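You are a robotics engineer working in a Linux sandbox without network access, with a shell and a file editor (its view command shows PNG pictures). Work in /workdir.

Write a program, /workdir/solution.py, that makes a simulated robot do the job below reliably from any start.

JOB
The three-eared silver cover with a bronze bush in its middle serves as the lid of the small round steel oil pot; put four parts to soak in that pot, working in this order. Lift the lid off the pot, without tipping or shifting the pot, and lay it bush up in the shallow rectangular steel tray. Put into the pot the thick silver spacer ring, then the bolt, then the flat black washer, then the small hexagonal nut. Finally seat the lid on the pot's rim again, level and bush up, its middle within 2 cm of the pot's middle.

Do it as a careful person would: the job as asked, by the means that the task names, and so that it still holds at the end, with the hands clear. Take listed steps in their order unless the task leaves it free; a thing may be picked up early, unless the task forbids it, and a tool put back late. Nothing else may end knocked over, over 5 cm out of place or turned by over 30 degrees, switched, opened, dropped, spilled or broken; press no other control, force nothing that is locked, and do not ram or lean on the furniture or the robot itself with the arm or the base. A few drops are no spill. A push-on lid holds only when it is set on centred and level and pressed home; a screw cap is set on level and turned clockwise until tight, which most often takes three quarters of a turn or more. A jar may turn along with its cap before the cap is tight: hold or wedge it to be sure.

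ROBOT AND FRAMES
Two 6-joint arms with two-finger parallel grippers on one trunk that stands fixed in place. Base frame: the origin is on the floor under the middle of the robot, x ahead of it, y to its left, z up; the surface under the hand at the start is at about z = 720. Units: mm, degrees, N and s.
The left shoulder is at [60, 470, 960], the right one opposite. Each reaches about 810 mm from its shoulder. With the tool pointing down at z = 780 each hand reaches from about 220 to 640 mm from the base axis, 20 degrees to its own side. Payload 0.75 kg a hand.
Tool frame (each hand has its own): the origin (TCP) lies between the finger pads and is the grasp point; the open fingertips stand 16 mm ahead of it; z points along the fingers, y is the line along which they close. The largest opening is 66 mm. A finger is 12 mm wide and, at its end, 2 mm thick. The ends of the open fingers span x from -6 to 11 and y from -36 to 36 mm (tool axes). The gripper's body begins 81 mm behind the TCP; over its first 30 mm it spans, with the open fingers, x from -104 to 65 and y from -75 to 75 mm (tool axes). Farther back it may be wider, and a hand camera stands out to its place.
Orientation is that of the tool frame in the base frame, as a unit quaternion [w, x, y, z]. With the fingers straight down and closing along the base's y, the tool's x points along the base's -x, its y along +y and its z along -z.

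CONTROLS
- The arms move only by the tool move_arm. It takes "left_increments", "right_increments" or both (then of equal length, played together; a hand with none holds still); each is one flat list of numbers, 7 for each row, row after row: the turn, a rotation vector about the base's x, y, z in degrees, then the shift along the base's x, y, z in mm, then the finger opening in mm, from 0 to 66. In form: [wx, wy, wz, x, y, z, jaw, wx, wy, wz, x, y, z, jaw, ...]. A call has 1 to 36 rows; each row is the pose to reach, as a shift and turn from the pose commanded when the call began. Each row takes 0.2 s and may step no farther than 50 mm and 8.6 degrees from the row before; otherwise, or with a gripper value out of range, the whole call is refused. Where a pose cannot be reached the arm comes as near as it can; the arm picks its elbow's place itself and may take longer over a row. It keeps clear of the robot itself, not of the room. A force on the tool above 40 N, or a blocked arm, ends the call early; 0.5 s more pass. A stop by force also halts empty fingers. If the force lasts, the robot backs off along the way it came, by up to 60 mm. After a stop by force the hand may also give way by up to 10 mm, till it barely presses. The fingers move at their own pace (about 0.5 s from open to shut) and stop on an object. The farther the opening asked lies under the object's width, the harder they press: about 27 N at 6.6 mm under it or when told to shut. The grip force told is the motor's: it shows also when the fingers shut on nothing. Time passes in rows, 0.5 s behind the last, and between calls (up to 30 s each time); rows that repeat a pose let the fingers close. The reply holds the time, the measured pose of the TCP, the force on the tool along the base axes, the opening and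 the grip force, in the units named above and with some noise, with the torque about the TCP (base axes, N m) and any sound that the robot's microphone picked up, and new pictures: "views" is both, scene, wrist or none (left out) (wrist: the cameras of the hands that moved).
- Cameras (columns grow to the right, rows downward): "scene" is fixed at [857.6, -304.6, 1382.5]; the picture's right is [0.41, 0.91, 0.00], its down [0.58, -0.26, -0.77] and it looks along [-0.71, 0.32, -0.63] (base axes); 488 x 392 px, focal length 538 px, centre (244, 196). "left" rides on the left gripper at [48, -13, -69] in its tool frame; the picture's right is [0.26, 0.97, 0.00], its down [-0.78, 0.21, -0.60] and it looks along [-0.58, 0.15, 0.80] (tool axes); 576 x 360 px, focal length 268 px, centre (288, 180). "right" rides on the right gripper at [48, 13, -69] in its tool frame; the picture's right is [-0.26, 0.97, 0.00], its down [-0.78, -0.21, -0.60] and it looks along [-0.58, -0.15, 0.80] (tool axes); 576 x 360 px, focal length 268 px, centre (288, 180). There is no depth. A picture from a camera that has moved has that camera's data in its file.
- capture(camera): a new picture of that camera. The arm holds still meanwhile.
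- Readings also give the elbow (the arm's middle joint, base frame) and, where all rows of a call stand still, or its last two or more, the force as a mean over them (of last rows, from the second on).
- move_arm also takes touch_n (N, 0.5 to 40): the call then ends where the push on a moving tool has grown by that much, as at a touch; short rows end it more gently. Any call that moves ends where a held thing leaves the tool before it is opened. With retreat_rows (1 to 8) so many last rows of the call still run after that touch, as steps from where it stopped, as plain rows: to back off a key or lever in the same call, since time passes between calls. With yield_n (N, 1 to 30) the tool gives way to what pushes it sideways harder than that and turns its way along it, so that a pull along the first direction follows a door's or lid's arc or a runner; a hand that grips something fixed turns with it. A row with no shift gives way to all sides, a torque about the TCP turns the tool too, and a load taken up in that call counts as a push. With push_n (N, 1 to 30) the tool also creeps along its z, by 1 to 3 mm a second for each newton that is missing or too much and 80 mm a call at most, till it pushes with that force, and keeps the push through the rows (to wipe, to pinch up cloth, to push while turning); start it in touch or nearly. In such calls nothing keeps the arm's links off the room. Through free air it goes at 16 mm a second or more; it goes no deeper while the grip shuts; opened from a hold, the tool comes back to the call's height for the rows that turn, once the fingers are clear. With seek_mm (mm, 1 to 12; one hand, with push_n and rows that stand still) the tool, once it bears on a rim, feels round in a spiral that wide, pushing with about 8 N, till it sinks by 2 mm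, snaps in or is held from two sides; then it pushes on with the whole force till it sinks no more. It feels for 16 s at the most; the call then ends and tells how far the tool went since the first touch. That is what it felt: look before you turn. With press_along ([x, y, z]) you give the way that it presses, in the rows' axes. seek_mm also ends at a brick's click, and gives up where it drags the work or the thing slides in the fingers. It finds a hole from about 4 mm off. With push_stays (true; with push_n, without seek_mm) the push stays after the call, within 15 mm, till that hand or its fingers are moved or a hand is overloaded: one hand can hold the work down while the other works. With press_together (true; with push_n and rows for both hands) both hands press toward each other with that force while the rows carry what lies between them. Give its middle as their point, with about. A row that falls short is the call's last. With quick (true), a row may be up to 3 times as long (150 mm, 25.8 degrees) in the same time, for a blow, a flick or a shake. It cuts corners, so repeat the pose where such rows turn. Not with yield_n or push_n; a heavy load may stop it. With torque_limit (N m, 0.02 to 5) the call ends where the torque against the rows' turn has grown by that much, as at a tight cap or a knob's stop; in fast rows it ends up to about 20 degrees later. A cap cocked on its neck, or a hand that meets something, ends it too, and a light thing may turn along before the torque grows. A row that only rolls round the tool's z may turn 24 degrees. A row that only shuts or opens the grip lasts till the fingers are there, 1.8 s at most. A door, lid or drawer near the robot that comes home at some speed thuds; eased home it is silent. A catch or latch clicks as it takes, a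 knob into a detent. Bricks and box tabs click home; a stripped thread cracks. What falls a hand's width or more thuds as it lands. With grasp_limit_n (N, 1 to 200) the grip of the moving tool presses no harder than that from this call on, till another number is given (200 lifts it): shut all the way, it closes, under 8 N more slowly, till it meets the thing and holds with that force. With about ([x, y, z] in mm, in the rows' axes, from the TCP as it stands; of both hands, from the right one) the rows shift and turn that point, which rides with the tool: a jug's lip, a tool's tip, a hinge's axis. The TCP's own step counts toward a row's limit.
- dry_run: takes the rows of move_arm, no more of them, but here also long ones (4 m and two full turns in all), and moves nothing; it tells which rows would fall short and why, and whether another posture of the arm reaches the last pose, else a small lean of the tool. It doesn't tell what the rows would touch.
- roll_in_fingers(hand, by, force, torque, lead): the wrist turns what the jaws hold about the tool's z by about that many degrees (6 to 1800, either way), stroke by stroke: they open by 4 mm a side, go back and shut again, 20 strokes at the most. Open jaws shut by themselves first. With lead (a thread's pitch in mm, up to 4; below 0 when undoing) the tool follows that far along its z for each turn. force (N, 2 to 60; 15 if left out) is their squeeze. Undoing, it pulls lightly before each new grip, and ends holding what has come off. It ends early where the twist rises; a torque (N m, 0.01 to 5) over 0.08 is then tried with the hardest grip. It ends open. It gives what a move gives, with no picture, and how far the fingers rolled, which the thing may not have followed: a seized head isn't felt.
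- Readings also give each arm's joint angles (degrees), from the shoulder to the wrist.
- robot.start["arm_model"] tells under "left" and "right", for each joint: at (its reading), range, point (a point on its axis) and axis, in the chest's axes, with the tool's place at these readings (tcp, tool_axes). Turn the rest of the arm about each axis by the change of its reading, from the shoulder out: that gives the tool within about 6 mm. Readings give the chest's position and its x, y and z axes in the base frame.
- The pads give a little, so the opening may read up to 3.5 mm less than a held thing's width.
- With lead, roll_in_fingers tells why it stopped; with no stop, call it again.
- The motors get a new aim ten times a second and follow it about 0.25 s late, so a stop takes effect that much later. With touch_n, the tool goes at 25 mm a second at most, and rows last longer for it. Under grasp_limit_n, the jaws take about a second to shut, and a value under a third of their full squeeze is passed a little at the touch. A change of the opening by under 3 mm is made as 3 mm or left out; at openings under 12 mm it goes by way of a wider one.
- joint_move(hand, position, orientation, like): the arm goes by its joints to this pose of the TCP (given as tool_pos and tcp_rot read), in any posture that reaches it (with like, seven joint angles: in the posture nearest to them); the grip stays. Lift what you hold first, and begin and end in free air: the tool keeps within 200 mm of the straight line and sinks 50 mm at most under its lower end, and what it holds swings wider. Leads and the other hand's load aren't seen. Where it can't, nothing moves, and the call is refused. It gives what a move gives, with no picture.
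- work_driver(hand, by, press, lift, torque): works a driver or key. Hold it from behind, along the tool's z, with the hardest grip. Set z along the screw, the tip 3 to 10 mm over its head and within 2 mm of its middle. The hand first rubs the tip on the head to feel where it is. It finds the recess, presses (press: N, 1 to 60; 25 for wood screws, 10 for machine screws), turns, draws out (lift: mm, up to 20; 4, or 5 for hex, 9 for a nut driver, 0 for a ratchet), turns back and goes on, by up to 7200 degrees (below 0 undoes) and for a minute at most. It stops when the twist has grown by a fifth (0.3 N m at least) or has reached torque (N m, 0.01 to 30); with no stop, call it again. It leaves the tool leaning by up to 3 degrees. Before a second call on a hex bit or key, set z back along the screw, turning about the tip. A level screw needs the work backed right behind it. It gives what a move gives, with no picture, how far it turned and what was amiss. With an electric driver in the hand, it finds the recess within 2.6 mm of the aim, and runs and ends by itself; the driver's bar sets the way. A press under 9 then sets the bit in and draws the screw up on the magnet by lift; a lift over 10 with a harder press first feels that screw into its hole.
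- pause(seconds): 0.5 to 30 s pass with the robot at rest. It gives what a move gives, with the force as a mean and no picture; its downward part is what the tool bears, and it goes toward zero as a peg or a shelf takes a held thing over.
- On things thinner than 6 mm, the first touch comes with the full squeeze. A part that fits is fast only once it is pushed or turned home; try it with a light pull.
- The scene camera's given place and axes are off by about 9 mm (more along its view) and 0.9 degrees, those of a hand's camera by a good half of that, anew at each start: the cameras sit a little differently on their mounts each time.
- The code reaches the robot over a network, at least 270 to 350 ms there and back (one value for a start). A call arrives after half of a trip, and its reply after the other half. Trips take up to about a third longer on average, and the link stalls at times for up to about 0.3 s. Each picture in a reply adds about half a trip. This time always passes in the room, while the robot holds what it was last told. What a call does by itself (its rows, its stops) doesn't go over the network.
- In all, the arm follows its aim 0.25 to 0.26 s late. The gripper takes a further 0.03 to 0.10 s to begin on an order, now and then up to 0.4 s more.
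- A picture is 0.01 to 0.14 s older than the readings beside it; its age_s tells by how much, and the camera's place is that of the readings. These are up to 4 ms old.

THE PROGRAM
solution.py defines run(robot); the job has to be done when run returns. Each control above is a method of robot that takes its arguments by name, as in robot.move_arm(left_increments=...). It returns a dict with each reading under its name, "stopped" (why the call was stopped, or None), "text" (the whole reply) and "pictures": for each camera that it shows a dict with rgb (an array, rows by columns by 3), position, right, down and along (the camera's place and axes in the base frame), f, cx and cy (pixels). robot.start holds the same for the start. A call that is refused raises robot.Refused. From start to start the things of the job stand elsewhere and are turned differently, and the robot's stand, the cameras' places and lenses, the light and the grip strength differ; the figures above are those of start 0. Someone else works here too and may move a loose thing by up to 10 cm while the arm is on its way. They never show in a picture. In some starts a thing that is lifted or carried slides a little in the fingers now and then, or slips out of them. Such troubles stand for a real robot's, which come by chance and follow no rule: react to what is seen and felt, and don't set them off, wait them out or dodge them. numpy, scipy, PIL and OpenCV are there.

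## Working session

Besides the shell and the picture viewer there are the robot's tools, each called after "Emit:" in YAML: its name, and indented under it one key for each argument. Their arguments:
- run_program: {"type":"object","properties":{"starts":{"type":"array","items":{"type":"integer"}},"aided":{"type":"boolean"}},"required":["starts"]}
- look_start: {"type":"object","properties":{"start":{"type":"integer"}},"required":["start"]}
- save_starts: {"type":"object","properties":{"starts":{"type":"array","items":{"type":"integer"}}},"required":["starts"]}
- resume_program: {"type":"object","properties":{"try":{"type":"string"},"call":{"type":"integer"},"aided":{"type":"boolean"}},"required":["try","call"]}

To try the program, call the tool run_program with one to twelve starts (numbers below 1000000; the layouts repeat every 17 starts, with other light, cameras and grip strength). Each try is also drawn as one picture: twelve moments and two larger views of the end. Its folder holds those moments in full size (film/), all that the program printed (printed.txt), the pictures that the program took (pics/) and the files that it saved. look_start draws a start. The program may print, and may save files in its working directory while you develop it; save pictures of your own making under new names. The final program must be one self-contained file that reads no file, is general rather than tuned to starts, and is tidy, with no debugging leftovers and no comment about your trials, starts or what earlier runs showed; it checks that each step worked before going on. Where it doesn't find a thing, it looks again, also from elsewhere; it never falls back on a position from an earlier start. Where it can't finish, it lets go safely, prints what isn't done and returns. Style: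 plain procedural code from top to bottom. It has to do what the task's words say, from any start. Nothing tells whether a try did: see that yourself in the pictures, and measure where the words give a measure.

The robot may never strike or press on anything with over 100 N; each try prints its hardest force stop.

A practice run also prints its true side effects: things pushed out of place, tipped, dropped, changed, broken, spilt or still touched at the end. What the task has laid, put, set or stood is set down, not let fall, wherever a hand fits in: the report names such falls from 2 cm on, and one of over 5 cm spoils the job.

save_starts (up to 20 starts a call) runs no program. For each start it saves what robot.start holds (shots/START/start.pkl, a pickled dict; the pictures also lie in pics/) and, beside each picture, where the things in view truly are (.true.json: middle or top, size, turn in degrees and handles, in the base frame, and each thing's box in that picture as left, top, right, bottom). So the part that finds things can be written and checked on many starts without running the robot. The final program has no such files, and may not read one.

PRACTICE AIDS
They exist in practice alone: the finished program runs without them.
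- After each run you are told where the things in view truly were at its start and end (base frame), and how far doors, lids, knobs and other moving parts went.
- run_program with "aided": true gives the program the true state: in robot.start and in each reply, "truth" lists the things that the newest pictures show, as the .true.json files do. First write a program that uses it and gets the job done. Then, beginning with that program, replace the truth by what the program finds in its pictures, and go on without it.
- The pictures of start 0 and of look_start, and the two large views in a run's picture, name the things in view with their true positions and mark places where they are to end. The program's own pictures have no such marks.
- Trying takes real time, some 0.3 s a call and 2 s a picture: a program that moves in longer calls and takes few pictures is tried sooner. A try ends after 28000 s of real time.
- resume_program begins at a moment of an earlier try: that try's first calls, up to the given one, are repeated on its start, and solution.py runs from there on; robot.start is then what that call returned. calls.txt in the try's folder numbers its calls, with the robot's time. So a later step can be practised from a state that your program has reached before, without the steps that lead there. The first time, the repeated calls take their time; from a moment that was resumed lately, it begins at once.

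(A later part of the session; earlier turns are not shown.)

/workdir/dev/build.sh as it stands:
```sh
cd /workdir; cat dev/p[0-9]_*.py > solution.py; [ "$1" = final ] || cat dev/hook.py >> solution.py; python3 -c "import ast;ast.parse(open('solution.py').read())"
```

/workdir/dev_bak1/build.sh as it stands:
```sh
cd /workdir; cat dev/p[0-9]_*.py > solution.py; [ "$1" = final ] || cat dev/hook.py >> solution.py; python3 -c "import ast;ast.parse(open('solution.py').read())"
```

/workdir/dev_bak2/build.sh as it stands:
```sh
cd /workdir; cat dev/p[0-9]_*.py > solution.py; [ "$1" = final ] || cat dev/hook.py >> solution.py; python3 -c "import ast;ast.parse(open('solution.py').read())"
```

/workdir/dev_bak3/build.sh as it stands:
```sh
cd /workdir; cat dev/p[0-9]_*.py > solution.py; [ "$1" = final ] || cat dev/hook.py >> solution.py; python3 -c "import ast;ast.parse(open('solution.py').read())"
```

```bash
cd /workdir && bash dev/build.sh final && wc -l solution.py && awk 'length>120' solution.py | head && cat solution.py | head -420
```

```text
1166 solution.py
"""Put four parts to soak in the oil pot.

Both hands first look over the bench. Their pictures calibrate the arms and show where everything is.
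The lid then goes into the tray; spacer, bolt, washer and nut go into the pot; the lid goes back on.
Each step is checked by sight and by the fingers, and is done again if it has not worked.
"""
from types import SimpleNamespace

import cv2
import numpy as np
from scipy.fft import fft2, ifft2, next_fast_len
from scipy.spatial import cKDTree
from scipy.spatial.distance import cdist
from scipy.spatial.transform import Rotation

HANDS = ("left", "right")
JOINTS = [0, 1, 3, 4, 5, 6]     # the readings list a seventh joint that never moves
TIP = np.array([3.5, 0.0, 15.5])    # middle of the fingertips' ends, tool frame
OPEN = 66.0
BENCH = 720.0   # roughly; it is measured in the pictures
DOWN = np.diag([-1.0, 1, -1])
UP = np.array([0.0, 0, 1, 0, 0, 0])
# how far each soft joint stays behind its command: degrees, and degrees for each N m of the arm's weight
FRICTION = np.array([0.1, 0.5, 0.36, 0.12, 0.17, 0.13])
LOAD_FRICTION = np.array([0, 0.085, 0, 0, 0, 0])
SAG = np.array([0, 0.17, 0.1, 0, 0, 0])
STRETCHED = 58.0    # with the elbow bent less than this, friction alone can read as a knock

state = SimpleNamespace()


# ---------------------------------------------------------------- kinematics

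def turn(degrees):
    """Rotation matrices from rotation vectors in degrees."""
    return Rotation.from_rotvec(degrees, degrees=True).as_matrix()


def turn_between(start, end):
    return Rotation.from_matrix(end @ start.T).as_rotvec(degrees=True)


def heading(yaw):
    return np.array([np.cos(np.radians(yaw)), np.sin(np.radians(yaw)), 0])


def tool_axes(yaw, tilt=0.0, lean=0.0):
    """Fingers down, camera facing yaw; tilt swings the tips forward, lean to the left."""
    angles = np.stack(np.broadcast_arrays(yaw, np.negative(tilt), lean), -1)
    return Rotation.from_euler("ZYX", angles, degrees=True).as_matrix() @ DOWN


def forward(hand, angles):
    """Fingertip place, tool axes, and each joint's point and axis, for one or many postures."""
    arm = state.arms[hand]
    angles = np.asarray(angles, float)
    rot = np.broadcast_to(np.eye(3), angles.shape[:-1] + (3, 3))
    shift = np.zeros(angles.shape[:-1] + (3,))
    points, axes = [], []
    for j in range(6):
        point = rot @ arm.points[j] + shift
        points.append(point)
        axes.append(rot @ arm.axes[j])
        rot = rot @ turn((angles[..., j, None] - arm.at[j]) * arm.axes[j])
        shift = point - rot @ arm.points[j]
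    return rot @ arm.tip + shift, rot @ arm.tool, np.stack(points, -2), np.stack(axes, -2)


def inverse(hand, tips, axes):
    """Postures (elbow up, wrist unflipped) for many poses, and which of them were reached."""
    tips, axes = np.atleast_2d(tips), np.reshape(axes, (-1, 3, 3))
    arm = state.arms[hand]
    side = arm.axes[0][2]
    out = tips - 215 * axes[:, :, 2] - arm.points[1]
    toward = np.degrees(np.arctan2(out[:, 1], out[:, 0]))
    facing = np.degrees(np.arctan2(-axes[:, 0, 1], axes[:, 1, 1]))
    angles = np.tile([0.0, 20, 90, 0, 70, 0], (len(tips), 1))
    angles[:, 0] = side * toward
    angles[:, 5] = side * wrap(toward - facing)
    for _ in range(20):
        at, rot, points, pivots = forward(hand, angles)
        twist = Rotation.from_matrix(axes @ rot.transpose(0, 2, 1)).as_rotvec()
        error = np.hstack([tips - at, 200 * twist])
        if np.abs(error).max() < 0.02:
            break
        jac = np.concatenate([np.cross(pivots, at[:, None] - points), 200 * pivots], 2)
        normal = jac @ jac.transpose(0, 2, 1) + 50 * np.eye(6)
        step = np.degrees(np.linalg.solve(normal, jac @ error[..., None])[..., 0])
        angles += step * np.minimum(1, 25 / np.abs(step).max(1, keepdims=True).clip(1e-9))
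    return angles, np.abs(error).max(1) < 0.5


def wrap(degrees):
    return (degrees + 180) % 360 - 180


def strain(hand, poses):
    """How awkward each pose is for the arm; endless where it has no room left in a joint."""
    angles, reached = inverse(hand, poses[:, :3], tool_axes(*poses[:, 3:].T))
    low, high = [-170, -95, 41, -75, 14, -160], [170, 66, 165, 75, 118, 160]
    _, _, elbow, forearm, wrist, roll = angles.T
    cost = (np.maximum(STRETCHED - elbow, 0) / 6) ** 2 + (np.maximum(35 - wrist, 0) / 12) ** 2
    cost += (forearm / 50) ** 2 + (roll / 90) ** 2
    return np.where(reached & np.all((angles > low) & (angles < high), 1), cost, np.inf)


def gravity_torque(points, axes, tip):
    """Rough torque of the arm's own weight about each joint (N m)."""
    ends = np.concatenate([points[..., 1:, :], tip[..., None, :]], -2)
    middles = (ends[..., :-1, :] + ends[..., 1:, :]) / 2
    weights = np.triu(np.tile([7.8, 3.4, 3.9, 1.2, 7.8], (6, 1)), -1)
    levers = (middles[..., None, :, :] - points[..., None, :]) / 1000
    return np.einsum("jk,...jki,...ji->...j", weights, np.cross(levers, [0, 0, -1]), axes)


def misread(errors, torque):
    """Degrees by which each joint truly stands beyond its reading."""
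    return errors[:6] + torque * np.array([0, errors[6], errors[7], 0, 0, 0])


def correction(errors, points, axes, torque):
    """Turn and shift that carry a pose as it is read into the pose as it truly is."""
    offsets = misread(errors, torque)
    rot = np.broadcast_to(np.eye(3), points.shape[:-2] + (3, 3))
    shift = np.zeros(points.shape[:-2] + (3,))
    for j in range(5, -1, -1):
        step = turn(axes[..., j, :] * offsets[..., j, None])
        pivot = points[..., j, :]
        shift = pivot + np.einsum("...ij,...j->...i", step, shift - pivot)
        rot = step @ rot
    return rot, shift


def correction_at(hand, angles):
    tip, _, points, axes = forward(hand, angles)
    return correction(state.errors[hand], points, axes, gravity_torque(points, axes, tip))


def read_pose(hand):
    """TCP and tool axes as the motors tell them."""
    w, x, y, z = state.reply[hand + "_tcp_rot"]
    return np.array(state.reply[hand + "_tool_pos"], float), Rotation.from_quat([x, y, z, w]).as_matrix()


def read_angles(hand):
    return np.array(state.reply[hand + "_joint angles"], float)[JOINTS]


def true_pose(hand):
    """Fingertip place and tool axes after calibration."""
    tcp, axes = read_pose(hand)
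    rot, shift = correction_at(hand, read_angles(hand))
    return rot @ (tcp + axes @ TIP) + shift, rot @ axes


def pose_now(hand):
    """The true pose as fingertip x, y, z, then yaw, tilt, lean."""
    tip, axes = true_pose(hand)
    yaw, pitch, lean = Rotation.from_matrix(axes @ DOWN).as_euler("ZYX", degrees=True)
    aim = state.aim[hand][3]
    return np.r_[tip, aim + wrap(yaw - aim), -pitch, lean]


def postures(hand, poses):
    return inverse(hand, poses[:, :3], tool_axes(*poses[:, 3:].T))[0]


def commands(hand, angles, ways=0.0):
    """The TCP poses to ask for so that the joints truly get to these angles, each moving its way (+1 or -1)."""
    tip, _, points, axes = forward(hand, angles)
    torque = gravity_torque(points, axes, tip)
    trailing = ways * (FRICTION + LOAD_FRICTION * abs(torque)) - SAG * torque
    tips, axes, _, _ = forward(hand, angles - misread(state.errors[hand], torque) + trailing)
    return list(zip(tips - axes @ TIP, axes))


# -------------------------------------------------------------------- motion

def begin(robot):
    start = robot.start
    state.robot, state.reply = robot, start
    chest, chest_axes = np.array(start["chest position"]), np.array(start["chest axes"])
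    state.arms = {}
    for hand in HANDS:
        model = start["arm_model"][hand]
        axes = np.array(model["axis"])[JOINTS] @ chest_axes
        tool = Rotation.from_matrix((np.array(model["tool_axes"]) @ chest_axes).T).as_matrix()
        state.arms[hand] = SimpleNamespace(
            at=np.array(model["at"])[JOINTS], tool=tool,
            points=np.array(model["point"])[JOINTS] @ chest_axes + chest,
            axes=axes / np.linalg.norm(axes, axis=1, keepdims=True),
            tip=np.array(model["tcp"]) @ chest_axes + chest + tool @ TIP)
    state.errors = {hand: np.zeros(14) for hand in HANDS}
    state.aim = {hand: np.r_[true_pose(hand)[0], 0, 0, 0] for hand in HANDS}
    state.command = {hand: resting_command(hand) for hand in HANDS}
    state.jaw = {hand: OPEN for hand in HANDS}
    state.views, state.calibrated = [], False


def resting_command(hand):
    """The command under which the arm stays where it is without pressing on anything."""
    return commands(hand, postures(hand, pose_now(hand)[None]))[0]


def rows_for(hand, way):
    tcp, rot = state.command[hand]
    return {hand + "_increments": [float(value) for place, frame in way
                                   for value in (*turn_between(rot, frame), *(place - tcp), state.jaw[hand])]}


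def send(hand, way):
    """One call of move_arm; False if the arm was stopped or fell short."""
    state.reply = state.robot.move_arm(**rows_for(hand, way))
    whole = not state.reply["stopped"] and "as far as the arm can" not in state.reply["text"]
    state.command[hand] = way[-1] if whole else resting_command(hand)
    return whole


def within_reach(hand, pose, longest=588.0):
    """The pose, drawn toward the shoulder if the wrist would be too far from it."""
    out = pose[:3] - 215 * tool_axes(*pose[3:])[:, 2] - state.arms[hand].points[1]
    spare = np.sqrt(max(longest ** 2 - out[2] ** 2, 1.0)) / np.hypot(*out[:2])
    return pose - np.r_[out[:2] * max(1 - spare, 0), 0, 0, 0, 0]


def way_to(hand, poses, step):
    """Commands, one for each row, that ease the hand from where it is through the given poses."""
    last = pose_now(hand)
    line = [last]
    for pose in poses:
        change = pose - last
        count = int(1.5 * max(np.linalg.norm(change[:3]) / step, np.linalg.norm(change[3:]) / 8)) + 2
        line += [within_reach(hand, last + change * np.sin(np.pi / 2 * (i + 1) / count) ** 2) for i in range(count)]
        last = pose
    angles = postures(hand, np.array(line))
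    ways, standing = np.zeros_like(angles), angles[0]
    for i in range(1, len(angles)):
        moves = abs(angles[i] - standing) > 0.12
        ways[i] = np.where(moves, np.sign(angles[i] - standing), ways[i - 1])
        standing = np.where(moves, angles[i], standing)
    way, (tcp, rot) = [], state.command[hand]
    for place, frame in commands(hand, angles, ways)[1:]:
        twist = turn_between(rot, frame)
        count = int(max(np.linalg.norm(place - tcp) / 48, np.linalg.norm(twist) / 8.5)) + 1
        way += [(tcp + (place - tcp) * i / count, turn(twist * i / count) @ rot) for i in range(1, count + 1)]
        tcp, rot = place, frame
    return way + [way[-1]]


def follow(hand, poses, step):
    """Go through poses (fingertip x, y, z, then yaw, tilt, lean); False if that was cut short."""
    way = way_to(hand, poses, step)
    state.aim[hand] = within_reach(hand, poses[-1])
    return all(send(hand, way[i:i + 30]) for i in range(0, len(way), 30))


def trim(hand):
    """After a move in free air, book most of the miss on the command, so that the next move makes up for it."""
    (tip, axes), aim, (tcp, rot) = true_pose(hand), state.aim[hand], state.command[hand]
    state.command[hand] = tcp + 0.7 * (tip - aim[:3]), turn(0.7 * turn_between(tool_axes(*aim[3:]), axes)) @ rot


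def width(hand):
    return state.reply[hand + "_gripper_width"]


def move(hand, *poses, step=32.0):
    """A move through free air. It ends where a load slips out; after another stop it goes on higher and slower."""
    poses, knocks = np.array(poses, float), 0
    for attempt in range(8):
        if follow(hand, poses, step / min(1 + attempt, 3)):
            trim(hand)
            return
        knocked = read_angles(hand)[2] > STRETCHED
        knocks += knocked
        if follow(hand, [within_reach(hand, pose_now(hand) + (20 if knocked else 6) * UP, 575)], 8):
            trim(hand)
        if width(hand) < 3:
            return
        if knocks == 3:
            break
        here, goal = state.aim[hand], poses[-1]
        height = max(here[2], poses[:, 2].max() if np.hypot(*(goal - here)[:2]) > 30 else goal[2])
        poses = np.array([here, goal, goal])
        poses[:2, 2] = height
    raise RuntimeError(f"the {hand} arm is stopped on its way")


def lower(hand, pose):
    """Go slowly down to a pose. Returns how far above it the hand stays, as when something is in the way."""
    whole = follow(hand, [pose], 8)
    short = true_pose(hand)[0][2] - pose[2]
    if whole and short < 2:
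        trim(hand)
    return short


def feel_down(hand, pose, give=4.5):
    """Lower in short steps to a pose, or until something holds the hand back by more than give. True if it does."""
    top = true_pose(hand)[0][2]
    for z in np.linspace(top, pose[2], max(int((top - pose[2]) / (give - 0.5)), 0) + 2)[1:]:
        if lower(hand, np.r_[pose[:2], z, pose[3:]]) > give:
            return True
    return False


def rise(hand, by):
    move(hand, pose_now(hand) + by * UP, step=10)


def set_jaw(hand, opening):
    """Let the arm come to rest where it is, then open or shut the fingers."""
    rest = resting_command(hand)
    send(hand, [rest])
    state.jaw[hand] = float(opening)
    send(hand, [rest] * 3)


def look(hand):
    """Take a picture with a hand's camera and keep it with the arm's posture."""
    picture = state.robot.capture(camera=hand)["pictures"][hand]
    frame = np.array([picture["right"], picture["down"], picture["along"]], float).T
    view = SimpleNamespace(
        hand=hand, rgb=np.ascontiguousarray(picture["rgb"]), f=picture["f"],
        centre=np.array([picture["cx"], picture["cy"]]) - 0.5,
        read_place=np.array(picture["position"], float), read_axes=Rotation.from_matrix(frame).as_matrix(),
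        angles=read_angles(hand), read_tool=read_pose(hand), width=width(hand))
    view.shade = shades(view.rgb)
    place_camera(view)
    state.views.append(view)
    return view


# ------------------------------------------------------------------- cameras

# a finger's corners when the jaws are shut, tool frame
FINGER = np.array([[8, 0, 15.5], [-1, 0, 15.5], [8, 1.5, 15.5], [-1, 1.5, 15.5], [19.5, 25, -30], [-21, 25, -30],
                   [29, 29, -46], [30, 29, -55], [-30, 29, -55], [30, 3, -55], [-30, 3, -55], [29, 3, -46]])


def shades(rgb):
    """Log brightness and goldness of a picture, with the camera's colour cast taken out."""
    light = np.log(cv2.GaussianBlur(rgb.astype(np.float32), (0, 0), 0.6) + 20)
    light -= np.median(light[:120], (0, 1))
    red, green, blue = light.transpose(2, 0, 1)
    return np.dstack([light.mean(2), np.clip(2.5 * (np.minimum(red, green + 0.1) - blue), 0, 1)])


def place_camera(view):
    """Give a view its camera's calibrated place and axes."""
    errors = state.errors[view.hand]
    rot, shift = correction_at(view.hand, view.angles)
    view.place = rot @ (view.read_place + view.read_axes @ errors[8:11]) + shift
    view.axes = rot @ view.read_axes @ turn(errors[11:14])
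    tcp, axes = view.read_tool
    view.tcp, view.tool = rot @ tcp + shift, rot @ axes
    view.open = np.ones(view.rgb.shape[:2], np.uint8)
    for side in (-1, 1):
        corners = (FINGER + [0, view.width / 2, 0]) * [1, side, 1]
        hide(view, view.tcp + corners @ view.tool.T, 16 if state.calibrated else 36)


def hide(view, corners, margin):
    """Mark the part of a picture that a convex body with these corners covers."""
    outline = cv2.convexHull(pixels(view, corners).clip(-9000, 9000).astype(np.int32))
    cv2.fillConvexPoly(view.open, outline, 0)
    cv2.polylines(view.open, [outline], True, 0, margin)


def pixels(view, points):
    local = (points - view.place) @ view.axes
    return local[..., :2] / np.maximum(local[..., 2:], 2.0) * view.f + view.centre


def from_above(view, image, xs, ys, z):
    """An image of a view resampled on a level plane (rows along x), and where that is really seen."""
    grid = np.stack(np.meshgrid(xs, ys, [z], indexing="ij"), -1)[:, :, 0]
    where = pixels(view, grid).astype(np.float32)
    seen = cv2.remap(view.open, where, None, cv2.INTER_NEAREST)
    return cv2.remap(image, where, None, cv2.INTER_CUBIC, borderMode=cv2.BORDER_REPLICATE), seen


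def landmarks(view):
    """Distinct spots of a picture: rays in the camera's axes, rough places, and descriptors."""
    xs, ys, z = np.arange(190.0, 760), np.arange(-520.0, 520), BENCH + 20
    grey = cv2.cvtColor(view.rgb, cv2.COLOR_RGB2GRAY)
    grey = cv2.convertScaleAbs(grey, alpha=130 / np.median(grey[view.open > 0]))
    top, seen = from_above(view, grey, xs, ys, z)
    sift = cv2.SIFT_create(1500, contrastThreshold=0.015, enable_precise_upscale=True)
    spots = sift.detect(top, cv2.erode(seen, np.ones((11, 11), np.uint8)))
    spots = list({spot.pt: spot for spot in spots if spot.size < 20}.values())
    if not spots:
        return np.zeros((0, 3)), np.zeros((0, 3)), np.zeros((0, 128), np.float32)
    for spot in spots:
        spot.angle = 0
    spots, descriptors = sift.compute(top, spots)
    places = np.array([[xs[0] + spot.pt[1], ys[0] + spot.pt[0], z] for spot in spots])
    rays = (places - view.place) @ view.axes
    rays /= np.linalg.norm(rays, axis=1, keepdims=True)
    descriptors /= np.linalg.norm(descriptors, axis=1, keepdims=True)
    return rays, places, descriptors


def pair_landmarks(views):
    """The same spot in two pictures: the views' numbers and the two rays, for each such pair."""
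    marks = [landmarks(view) for view in views]
    pairs = []
    for i, (rays, places, descriptors) in enumerate(marks):
        for j, (other_rays, other_places, other_descriptors) in enumerate(marks[:i]):
            if min(len(rays), len(other_rays)) < 2:
                continue
            unlike = np.sqrt(np.maximum(2 - 2 * descriptors @ other_descriptors.T, 0))
            unlike[cdist(places, other_places) > 90] = 2
            best, (first, second) = unlike.argmin(1), np.partition(unlike, 1, axis=1)[:, :2].T
            good = (first < 0.7 * np.minimum(second, 0.75)) & (unlike.argmin(0)[best] == np.arange(len(best)))
            pairs += [(i, j, *rays[k], *other_rays[best[k]]) for k in np.flatnonzero(good)]
    return np.array(pairs).reshape(-1, 8)


def calibrate(views):
```

```bash
cd /workdir && timeout 300 python3 dev/audit.py 025 2>&1 | tail -80
```

```text
126   lid off 5 dz 0 tilt 0 | s r1 z732 fall 21 | b r4 z747 fall 6 | w r23 z736 fall 15 | n r31 z732 fall 24 | slips 0 t 530.0 
130   lid off 0 dz 0 tilt 0 | s r11 z732 fall 25 | b r6 z747 fall 3 | w r14 z751 fall 0 | n r13 z756 fall 1 | slips 0 t 566.2 
131   lid off 4 dz 0 tilt 0 | s r5 z732 fall 21 | b r4 z747 fall 1 | w r4 z751 fall 0 | n r3 z756 fall 1 | slips 0 t 661.1 
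      241 513.6 still_there pot view -> False 
132   lid off 2 dz 0 tilt 0 | s r5 z732 fall 22 | b r6 z747 fall 11 | w r25 z740 fall 16 | n r28 z749 fall 7 | slips 1 t 604.4 
      166 384.2    MOVED black steel washer [475.0, 69.0, 721.0] yaw -3.0 tilt 180 from [413.0, 11.0, 738.0], hand 71 away
      166 384.2 STOP stopped in row 6 (left hand): the held thing left the tool; the commanded pose is now the measured one
133   lid off 1 dz 0 tilt 0 | s r7 z732 fall 23 | b r9 z745 fall 5 | w r22 z741 fall 11 | n r9 z746 fall 2 | slips 0 t 629.7 
       95 230.7 lower_into_pot right spacer [454.7 -19.9 747.8  50.   12.    0. ] -> False 
134   lid off 2 dz 0 tilt 0 | s r2 z732 fall 20 | b r5 z747 fall 1 | w r2 z751 fall 0 | n r2 z755 fall 2 | slips 0 t 564.1 
135   lid off 3 dz 0 tilt 0 | s r8 z732 fall 27 | b r1 z748 fall 7 | w r18 z757 fall -1 | n r25 z732 fall 28 | slips 0 t 530.4 
136   lid off 1 dz 0 tilt 0 | s r3 z732 fall 20 | b r10 z747 fall 1 | w r10 z741 fall 10 | n r13 z747 fall 10 | slips 0 t 538.0 
140   lid off 2 dz 0 tilt 0 | s r0 z732 fall 22 | b r2 z747 fall 3 | w r22 z735 fall 16 | n r7 z748 fall 8 | slips 0 t 597.9 
      122 299.4    MOVED bolt [248.0, -113.0, 729.0] yaw -143.0 tilt 0 from [249.0, -168.0, 729.0], hand 65 away
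      123 301.6 close_in right bolt [ 259.1 -165.2  721.9   39.    -9.     0. ] -> None 
      123 301.6 take right bolt [ 259.1 -165.2  721.2   39.    -9.     0. ] -> False 
143   lid off 4 dz 0 tilt 0 | s r4 z732 fall 20 | b r7 z747 fall 7 | w r26 z734 fall 17 | n r2 z753 fall 0 | slips 0 t 547.8 
```

```bash
cd /workdir && sed -n 420,800p solution.py
```

```text
def calibrate(views):
    """Fit joint offsets, sag and camera mounts so that rays to the same spot meet."""
    pairs = pair_landmarks(views)
    first, second = pairs[:, :2].T.astype(int)
    groups = []
    for hand in HANDS:
        own = [i for i, view in enumerate(views) if view.hand == hand]
        tip, _, points, axes = forward(hand, [views[i].angles for i in own])
        groups.append((own, points, axes, gravity_torque(points, axes, tip),
                       np.array([views[i].read_place for i in own]), np.array([views[i].read_axes for i in own])))
    spread = np.tile([2.5, 1.0, 1.5, 4, 2, 2.5, 0.05, 0.1, 4, 4, 8, 0.5, 0.5, 0.5], 2)

    def misses(errors):
        places, frames = np.zeros((len(views), 3)), np.zeros((len(views), 3, 3))
        for own_errors, (own, points, axes, torque, read_places, read_axes) in zip(errors.reshape(2, -1), groups):
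            rot, shift = correction(own_errors, points, axes, torque)
            places[own] = np.einsum("nij,nj->ni", rot, read_places + read_axes @ own_errors[8:11]) + shift
            frames[own] = rot @ read_axes @ turn(own_errors[11:14])
        ray = np.einsum("nij,nj->ni", frames[first], pairs[:, 2:5])
        other = np.einsum("nij,nj->ni", frames[second], pairs[:, 5:8])
        base = places[second] - places[first]
        normal, other_normal = np.cross(base, ray), np.cross(base, other)
        return views[0].f * (normal * other).sum(1) / np.sqrt((normal ** 2 + other_normal ** 2).sum(1))

    errors = np.concatenate([state.errors[hand] for hand in HANDS])
    for scale in np.geomspace(3 if state.calibrated else 20, 0.5, 16):
        miss = misses(errors)
        weight = 0.6 * (scale / (scale ** 2 + miss ** 2) if state.calibrated else 1 / np.hypot(scale, miss))
        jac = np.stack([(misses(errors + 1e-4 * step) - miss) / 1e-4 for step in np.eye(len(errors))], 1)
        errors = errors - np.linalg.lstsq(np.vstack([jac * weight[:, None], np.diag(1 / spread)]),
                                          np.r_[miss * weight, errors / spread], rcond=None)[0]
    state.errors = dict(zip(HANDS, errors.reshape(2, -1)))
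    state.calibrated = True
    for view in state.views:
        place_camera(view)


# ------------------------------------------------------------ finding things
#
# Pictures are laid over each other on a level plane. Edges that truly lie at that height
# add up and are compared with a thing's outlines. An outline is a signed distance function
# of points in the plane, written as complex numbers x + iy.

def disc(radius):
    return lambda p: abs(p) - radius


def hexagon(across):
    return lambda p: np.max([(p * np.exp(1j * np.pi * k / 3)).real for k in range(6)], 0) - across / 2


def box(length, width, middle=0.0):
    return lambda p: np.maximum(abs((p - middle).real) - length / 2, abs((p - middle).imag) - width / 2)


def bolt_shape(p):
    return np.minimum(box(60, 12)(p), box(10, 21, -26)(p))


def kind(outline, top, height, reach, enough, marks, turns=(0,), grain=1.0):
    """A thing's outline and top; the height, reach and least score of its marks; the turns and grain to try."""
    return SimpleNamespace(outline=outline, top=top, height=height, reach=reach, enough=enough, marks=marks,
                           turns=np.array(turns, float), grain=grain)


# "dark" and "bright" tell how the inside differs, "edge" is either, "plain" has no edges, "busy" has many inside
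KINDS = {
    "lid": kind(disc(50), 31, 31, 18, 0.45, [("dark", disc(10.5)), ("edge", disc(14)), ("gold", disc(12.2))]),
    "pot": kind(disc(40), 50, 50, 44, 0.4, [("edge", disc(37)), ("edge", disc(40))]),
    "tray": kind(box(170, 210), 25, 25, 145, 0.43,
                 [("edge", box(168, 4, 103j)), ("edge", box(168, 4, -103j)),
                  ("edge", box(4, 208, 83)), ("edge", box(4, 208, -83))], range(0, 180, 3), 2.0),
    "spacer": kind(disc(21), 16, 16, 25, 0.57, [("dark", disc(9)), ("edge", disc(21)), ("plain", disc(15))]),
    "bolt": kind(bolt_shape, 17, 8, 44, 0.41,
                 [("busy", bolt_shape), ("bright", box(52, 5, 3)), ("dark", lambda p: bolt_shape(p) - 3)],
                 range(0, 360, 6)),
    "washer": kind(disc(12.5), 3, 2.5, 20, 0.55, [("bright", disc(9.3)), ("dark", disc(12.5)), ("plain", disc(4))]),
    "nut": kind(disc(9.5), 8, 7, 22, 0.56, [("dark", disc(4.2)), ("bright", hexagon(15)), ("plain", disc(17))],
                range(0, 60, 10)),
    # from close by, the nut mirrors the dark gripper
    "near nut": kind(disc(9.5), 8, 7, 22, 0.85, [("dark", disc(4.2)), ("edge", disc(8.5)), ("plain", disc(17))]),
}


def edges(view, xs, ys, z):
    """A view on a level plane: its edges (pointing to the brighter side, at most 1 long), goldness, what is seen."""
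    top, seen = from_above(view, view.shade, xs, ys, z)
    grey = np.ascontiguousarray(top[..., 0])
    slope = (cv2.Scharr(grey, -1, 0, 1) + 1j * cv2.Scharr(grey, -1, 1, 0)) / 32
    return seen * slope / np.hypot(abs(slope), 0.03), top[..., 1], seen


def layer(views, xs, ys, z):
    """What the views agree on at height z: signed edges, unsigned edges, edge strength, goldness."""
    total, weights = np.zeros((4, len(xs), len(ys)), np.complex64), np.zeros((len(xs), len(ys)), np.float32)
    for view in views:
        signed, gold, seen = edges(view, xs, ys, z)
        above = view.place[2] - z
        square = (xs[:, None] - view.place[0]) ** 2 + (ys - view.place[1]) ** 2 + above ** 2
        weight = (seen * (250 * max(above, 0) / square) ** 2).astype(np.float32)
        total += weight * np.array([signed, signed ** 2, abs(signed) ** 2, gold])
        weights += weight
    return total / (weights + 0.02)


def stencil(mark, outline, points):
    """The layer channel that shows a mark, and the weights that measure it."""
    distance = outline(points)
    band = np.exp(-(distance / abs(points[0, 1] - points[0, 0])) ** 2)
    normal = np.gradient(distance, axis=0) + 1j * np.gradient(distance, axis=1)
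    normal /= abs(normal) + 1e-9
    if mark == "busy":
        inside, outside = (distance < 0) & (distance > -5), (distance > 0) & (distance < 5)
        return 2, (1.5 * (inside / inside.sum() - outside / outside.sum())).astype(np.complex64)
    channel, pattern = {"dark": (0, normal), "bright": (0, -normal), "edge": (1, normal ** 2),
                        "plain": (2, 1), "gold": (3, 1)}[mark]
    return channel, (band * pattern / band.sum()).astype(np.complex64)


def likeness(name, views, xs, ys, base, turns):
    """For each place of a grid: how much it looks like the thing standing at height base, and its best turn."""
    model = KINDS[name]
    count = int(model.reach / model.grain)
    ticks = np.arange(-count, count + 1) * model.grain
    wide = [axis[0] + np.arange(-count, len(axis) + count) * model.grain for axis in (xs, ys)]
    size = [next_fast_len(len(axis)) for axis in wide]
    spectra = fft2(layer(views, *wide, base + model.height), size)
    best, best_turn = np.zeros((len(xs), len(ys))), np.zeros((len(xs), len(ys)))
    for yaw in turns:
        points = (ticks[:, None] + 1j * ticks) * np.exp(-1j * np.radians(yaw))
        score = 1.0
        for mark, outline in model.marks:
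            channel, weights = stencil(mark, outline, points)
            answer = ifft2(spectra[channel] * fft2(weights, size).conj()).real[:len(xs), :len(ys)]
            score = score * np.clip(1 - answer if mark == "plain" else answer, 0, 1)
        best_turn[score > best] = yaw
        best = np.maximum(best, score)
    return best ** (1 / len(model.marks)), best_turn


def summit(values, ticks):
    """Where evenly spaced values peak, between the ticks."""
    i = int(np.argmax(values))
    if not 0 < i < len(values) - 1:
        return ticks[i]
    before, top, after = values[i - 1:i + 2]
    return ticks[i] + (ticks[1] - ticks[0]) * (after - before) / (4 * top - 2 * before - 2 * after + 1e-12)


def best_match(name, views, near, within, base, turns, allowed=None):
    ticks = np.arange(-within, within + 0.1, KINDS[name].grain)
    xs, ys = near[0] + ticks, near[1] + ticks
    xs = xs[xs > 170]
    score, yaws = likeness(name, views, xs, ys, base, turns)
    if allowed:
        score = score * allowed(xs[:, None] + 1j * ys)
    i, j = np.unravel_index(score.argmax(), score.shape)
    place = np.array([summit(score[:, j], xs), summit(score[i], ys), base])
    return SimpleNamespace(name=name, place=place, yaw=yaws[i, j], score=score[i, j])


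def at_best_height(thing, views, span):
    """The thing with the height at which the views agree best."""
    bases = thing.place[2] + np.arange(-span, span + 0.1, 1.5)
    scores = [best_match(thing.name, views, thing.place, 3 + span // 2, base, [thing.yaw]).score for base in bases]
    return best_match(thing.name, views, thing.place, 3 + span // 2, summit(scores, bases), [thing.yaw])


def find(name, views, near, within, base, allowed=None, sure=1.0):
    """The thing, standing at height base within a square round a place, or None."""
    turns = KINDS[name].turns
    thing = best_match(name, views, near, within, base, turns, allowed)
    if len(turns) > 1:
        thing = best_match(name, views, thing.place, 4, base, thing.yaw + turns[1] * np.linspace(-1, 1, 9))
    return thing if thing.score > sure * KINDS[name].enough else None


# ------------------------------------------------------------------ planning

def grip(width, opening, height, radius, clear, period, tilt, lean, slant, along=(0,)):
    """Width across the fingers; their opening on the way down; their height over the thing's foot; its radius;
    the room to keep under it, in case it swivels in the fingers; the turn after which it grips alike;
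    how many degrees of tilt, lean and slant it readily bears; and where along it it can be held."""
    return SimpleNamespace(width=width, opening=opening, height=height, radius=radius, clear=clear, period=period,
                           tilt=tilt, lean=lean, slant=slant, along=along)


GRIPS = {
    "lid": grip(52, 66, 9.5, 50, 25, 0, 25, 2, 0.01),
    "spacer": grip(42, 60, 8, 21, 30, 0, 10, 4, 9),
    "bolt": grip(10, 22, 1.5, 31, 45, 180, 12, 7, 14, (-7, 0, 9)),
    "washer": grip(25, 40, 2, 12.5, 25, 0, 4, 1, 25),
    "nut": grip(16, 32, 1.5, 9.5, 22, 60, 10, 5, 25),
}
POT_INSIDE, POT_HEIGHT, FLOOR = 37.0, 50.0, 4.0
HEADROOM = 195.0    # empty fingers travel this high over the bench
STAND = 186.0   # the front edge of the robot's own stand


def map_clutter(views):
    """Points where the views agree on an edge: the outlines of whatever else stands on the bench."""
    xs, ys = np.arange(228.0, 740, 2), np.arange(-500.0, 500, 2)
    found = []
    for z in state.bench + np.arange(0.0, 100, 4):
        total, own, count = 0, 0, 0
        for view in views:
            signed, _, seen = edges(view, xs, ys, z)
            total, own, count = total + signed, own + abs(signed) ** 2, count + seen.astype(int)
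        agreement = (abs(total) ** 2 - own) / np.maximum(count * (count - 1), 20)
        i, j = np.nonzero(agreement > 0.5)
        found.append(np.c_[xs[i], ys[j], np.full(len(i), z), agreement[i, j]])
    found = np.vstack(found)
    points, wins = found[:, :3], 0
    for view in views:      # of the points on one ray, only the one most agreed on is real
        column, row = pixels(view, points).round().astype(int).T
        inside = np.flatnonzero((column >= 0) & (column < view.open.shape[1]) & (row >= 0) & (row < len(view.open)))
        inside = inside[view.open[row[inside], column[inside]] > 0]
        best, votes = np.zeros(view.open.shape, np.float32), np.zeros(len(points))
        np.maximum.at(best, (row[inside], column[inside]), found[inside, 3])
        best = cv2.dilate(best, np.ones((3, 3)))
        votes[inside] = np.where(found[inside, 3] > best[row[inside], column[inside]] - 0.04, 1, -1)
        wins = wins + votes
    points = points[wins > 0]
    for name, thing in state.things.items():
        own_height = (points[:, 2] > state.bench + 3) & (points[:, 2] < thing.place[2] + KINDS[name].top + 9)
        points = points[from_outline(thing, points[:, 0] + 1j * points[:, 1]) > np.where(own_height, 12, 2)]
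    points = points[np.unique(points // 4, axis=0, return_index=True)[1]]
    return points[cKDTree(points).query_ball_point(points, 10, return_length=True) > 4]


def from_outline(thing, points):
    """How far points (x + iy) lie outside a thing, seen from above."""
    return KINDS[thing.name].outline((points - complex(*thing.place[:2])) * np.exp(-1j * np.radians(thing.yaw)))


def circle(middle, radius, count=24):
    angles = np.linspace(0, 2 * np.pi, count, endpoint=False)
    return middle + radius * np.c_[np.cos(angles), np.sin(angles), np.zeros(count)]


def obstacles(near, besides):
    """Top points of the clutter and of the job's things round a place."""
    ticks = np.arange(-150.0, 150, 3)
    grid = (near[0] + ticks[:, None] + 1j * (near[1] + ticks)).ravel()
    points = [state.clutter[np.hypot(*(state.clutter - near)[:, :2].T) < 150]]
    for name, thing in state.things.items():
        if name not in besides:
            edge = grid[abs(from_outline(thing, grid) + 1) < 1.5]
            points.append(np.c_[edge.real, edge.imag, np.full(len(edge), thing.place[2] + KINDS[name].top)])
    return np.vstack(points)


def gaps(points, poses, opening):
    """For each pose, the distances from the gripper to the points; below zero where it is in their way."""
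    local = np.einsum("npi,nij->npj", points - poses[:, None, :3], tool_axes(*poses[:, 3:].T))
    x, y, back = local[..., 0], abs(local[..., 1]), -local[..., 2]
    fingers = np.max([-back, (-4.5 - 0.44 * back - x) / 1.09, (x - 4.5 - 0.25 * back) / 1.03,
                      (y - opening / 2 - 1 - np.minimum(0.53 * back, 29)) / 1.13], 0)
    body = np.max([82 - back, -112 - x, x - 64, y - 78], 0)
    return np.minimum(fingers, body)


def room(points, poses, opening):
    """The gap to the nearest few points, so that a single false point counts little."""
    far = np.full((len(poses), 4), 99.0)
    return np.sort(np.hstack([gaps(points, poses, opening), far]), 1)[:, :4].mean(1)


def crowding(points, poses, opening, margin):
    """The cost of coming near the points, the bench's edge or the robot's stand, or of reaching over tall things."""
    height = points[:, 2] - state.bench
    flat, standing, tall = points[height < 7], points[height >= 7], points[height > 28]
    feet = (standing - [0, 0, state.bench]) * [1, 1, 0.4] + [0, 0, state.bench]
    stand = np.mgrid[-40:1:40, -520:520:25, 780:831:25].reshape(3, -1).T + [STAND + margin, 0, 0]
    return ((np.maximum(10 - room(np.vstack([standing, feet]), poses, opening), 0) / 2.5) ** 2
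            + np.clip(5 - room(flat, poses, opening), 0, 5) / 3
            + np.maximum(-room(tall * [1, 1, 0] + [0, 0, state.bench + 160], poses, opening), 0) / 80
            + (1 + margin) * (np.maximum(-gaps(stand, poses, opening).min(1), 0) / 4) ** 2)


def backed(pose, by):
    """Poses drawn back along their fingers."""
    pose = np.array(pose, float)
    pose[..., :3] -= by * tool_axes(*pose[..., 3:].T)[..., 2]
    return pose


def bearing(hand, place):
    """The direction of a place from the hand's shoulder."""
    return np.degrees(np.arctan2(*(place - state.arms[hand].points[1])[1::-1]))


def stances(hand, tips, yaws, tilts, leans, highest):
    """The poses with the fingertips at these places that the arm can hold there and above, and their costs."""
    ahead = bearing(hand, tips[0])
    poses = np.array([[*tip, ahead + wrap(yaw - ahead), tilt, lean]
                      for tip in tips for yaw in yaws for tilt in tilts for lean in leans])
    above = poses.copy()
    above[:, 2] = highest
    cost = np.maximum(strain(hand, poses), strain(hand, above))
    return poses[np.isfinite(cost)], cost[np.isfinite(cost)]


def plans(thing, goal, margin):
    """Ways to take a thing and to set it down with its foot at goal, best first: hand and the two poses."""
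    model, found = GRIPS[thing.name], []
    every_yaw, tilts = np.arange(0.0, 360, 10), np.arange(-42.0, 43, 3)
    yaws = thing.yaw + np.arange(0, 360, model.period) if model.period else every_yaw
    leans = np.arange(-42.0, 43, 6) if model.period else np.zeros(1)
    tips = thing.place + [0, 0, model.height] + np.outer(model.along, heading(thing.yaw))
    carry = state.bench + POT_HEIGHT + model.clear + model.height
    for hand in HANDS:
        takes, take_cost = stances(hand, tips, yaws, tilts, leans, thing.place[2] + 45)
        puts, put_cost = stances(hand, [goal + [0, 0, model.height]], every_yaw,
                                 tilts[tilts > -15], leans[abs(leans) < 25], carry)
        if not len(takes) or not len(puts):
            continue
        take_cost += (takes[:, 4] / model.tilt) ** 2 + (takes[:, 5] / model.lean) ** 2
        take_cost += ((takes[:, :2] - thing.place[:2]) ** 2).sum(1) / 100
        besides = ["lid", "pot"] if thing.name == "lid" else [thing.name]
        take_cost += crowding(obstacles(thing.place, besides), takes, model.opening, margin)
        put_cost += (puts[:, 4] / max(model.tilt, 12)) ** 2 + (puts[:, 5] / 8) ** 2
        put_cost += crowding(obstacles(goal, [thing.name, "pot"]), puts, model.width + 8, margin)
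        slant = cdist(takes[:, 4:], puts[:, 4:]) / model.slant
        swing = cdist(takes[:, 3:4], puts[:, 3:4]) / (25 if thing.name == "lid" else 120)
        cost = take_cost[:, None] + put_cost + slant ** 2 + swing ** 2
        found += [(row.min(), hand, take, puts[row.argmin()]) for take, row in zip(takes, cost) if row.min() < 1000]
    return [plan[1:] for plan in sorted(found, key=lambda plan: plan[0])]


def allowed(hand, pose):
    """Whether the robot's own check lets the hand come down to a pose, and feel its way a little beyond it."""
    line = np.array([within_reach(hand, backed(pose, 150), 570), backed(pose, 40), pose - [3, 0, 9, 0, 0, 0]])
    return "would fall short" not in state.robot.dry_run(**rows_for(hand, commands(hand, postures(hand, line))))["text"]


def seat_in_pot(held, pose):
    """The pose moved to where the fingers get deepest into the pot, with room for them and for the held part."""
    model, pot = GRIPS[held.name], state.things["pot"].place
    middle = (pot - held.ahead * heading(pose[3]))[:2]
    rim = circle(pot + [0, 0, POT_HEIGHT], POT_INSIDE, 72)
    shifts = np.mgrid[-9:10, -9:10].reshape(2, -1).T
    shifts = shifts[np.hypot(*shifts.T) <= np.clip(POT_INSIDE - model.radius - 8, 0, 9)]
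    for z in np.arange(pot[2] + FLOOR + held.hang, pot[2] + POT_HEIGHT):
        poses = np.array([[*(middle + shift), z, *pose[3:]] for shift in shifts])
        gap = gaps(rim, poses, model.width + 3).min(1)
        if gap.max() > 2:
            break
    return poses[np.argmax(np.minimum(gap, 7) - 0.05 * np.hypot(*shifts.T))]


def viewpoints(hand, target, count):
    """Easy poses, well apart, from which the hand's camera sees a place in front of its fingers."""
    poses = np.array([[0, 0, 0, bearing(hand, target) + yaw, tilt, lean] for yaw in range(-60, 61, 20)
                      for tilt in range(-20, 41, 10) for lean in range(-20, 21, 10)], float)
    axes = tool_axes(*poses[:, 3:].T)
    beside = target + 25 * axes[:, :, 0]
    poses[:, :3] = beside + axes[:, :, 2] * (state.bench + HEADROOM - beside[:, 2:]) / axes[:, 2:, 2]
    cost = strain(hand, poses) + (poses[:, 4] / 25) ** 2 + (poses[:, 5] / 25) ** 2 + 99 * (poses[:, 0] < 220)
    chosen = []
    while len(chosen) < count and cost.min() < 99:
        chosen.append(poses[cost.argmin()])
        cost = cost + np.maximum(110 - np.linalg.norm(poses[:, :3] - chosen[-1][:3], axis=1), 0) / 15
    return chosen


# ------------------------------------------------------------------- the job

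PARTS = ("spacer", "bolt", "washer", "nut")
TRIES = 7
# the right hand's poses for looking over the bench; the left hand's mirror them
SURVEY = [(300, -290, 950, -20, -15, 0), (290, -290, 970, 80, -20, 0), (360, -190, 980, 50, -20, 0),
          (280, -130, 970, 80, -25, 0), (440, -110, 930, 150, 0, 0), (330, -40, 950, 50, -3, 0),
          (330, -50, 880, 20, 20, 20), (340, -150, 860, 10, 0, -20), (430, -130, 930, -70, 0, 0),
          (320, -130, 980, 20, -25, 0)]
MIDDLE = np.array([440.0, 0.0])     # of the bench within reach
PARKED = (320, -330, 980, 0, 0, 0)
MIRROR = {"left": np.array([1.0, -1, 1, -1, 1, -1]), "right": np.ones(6)}


def other(hand):
```

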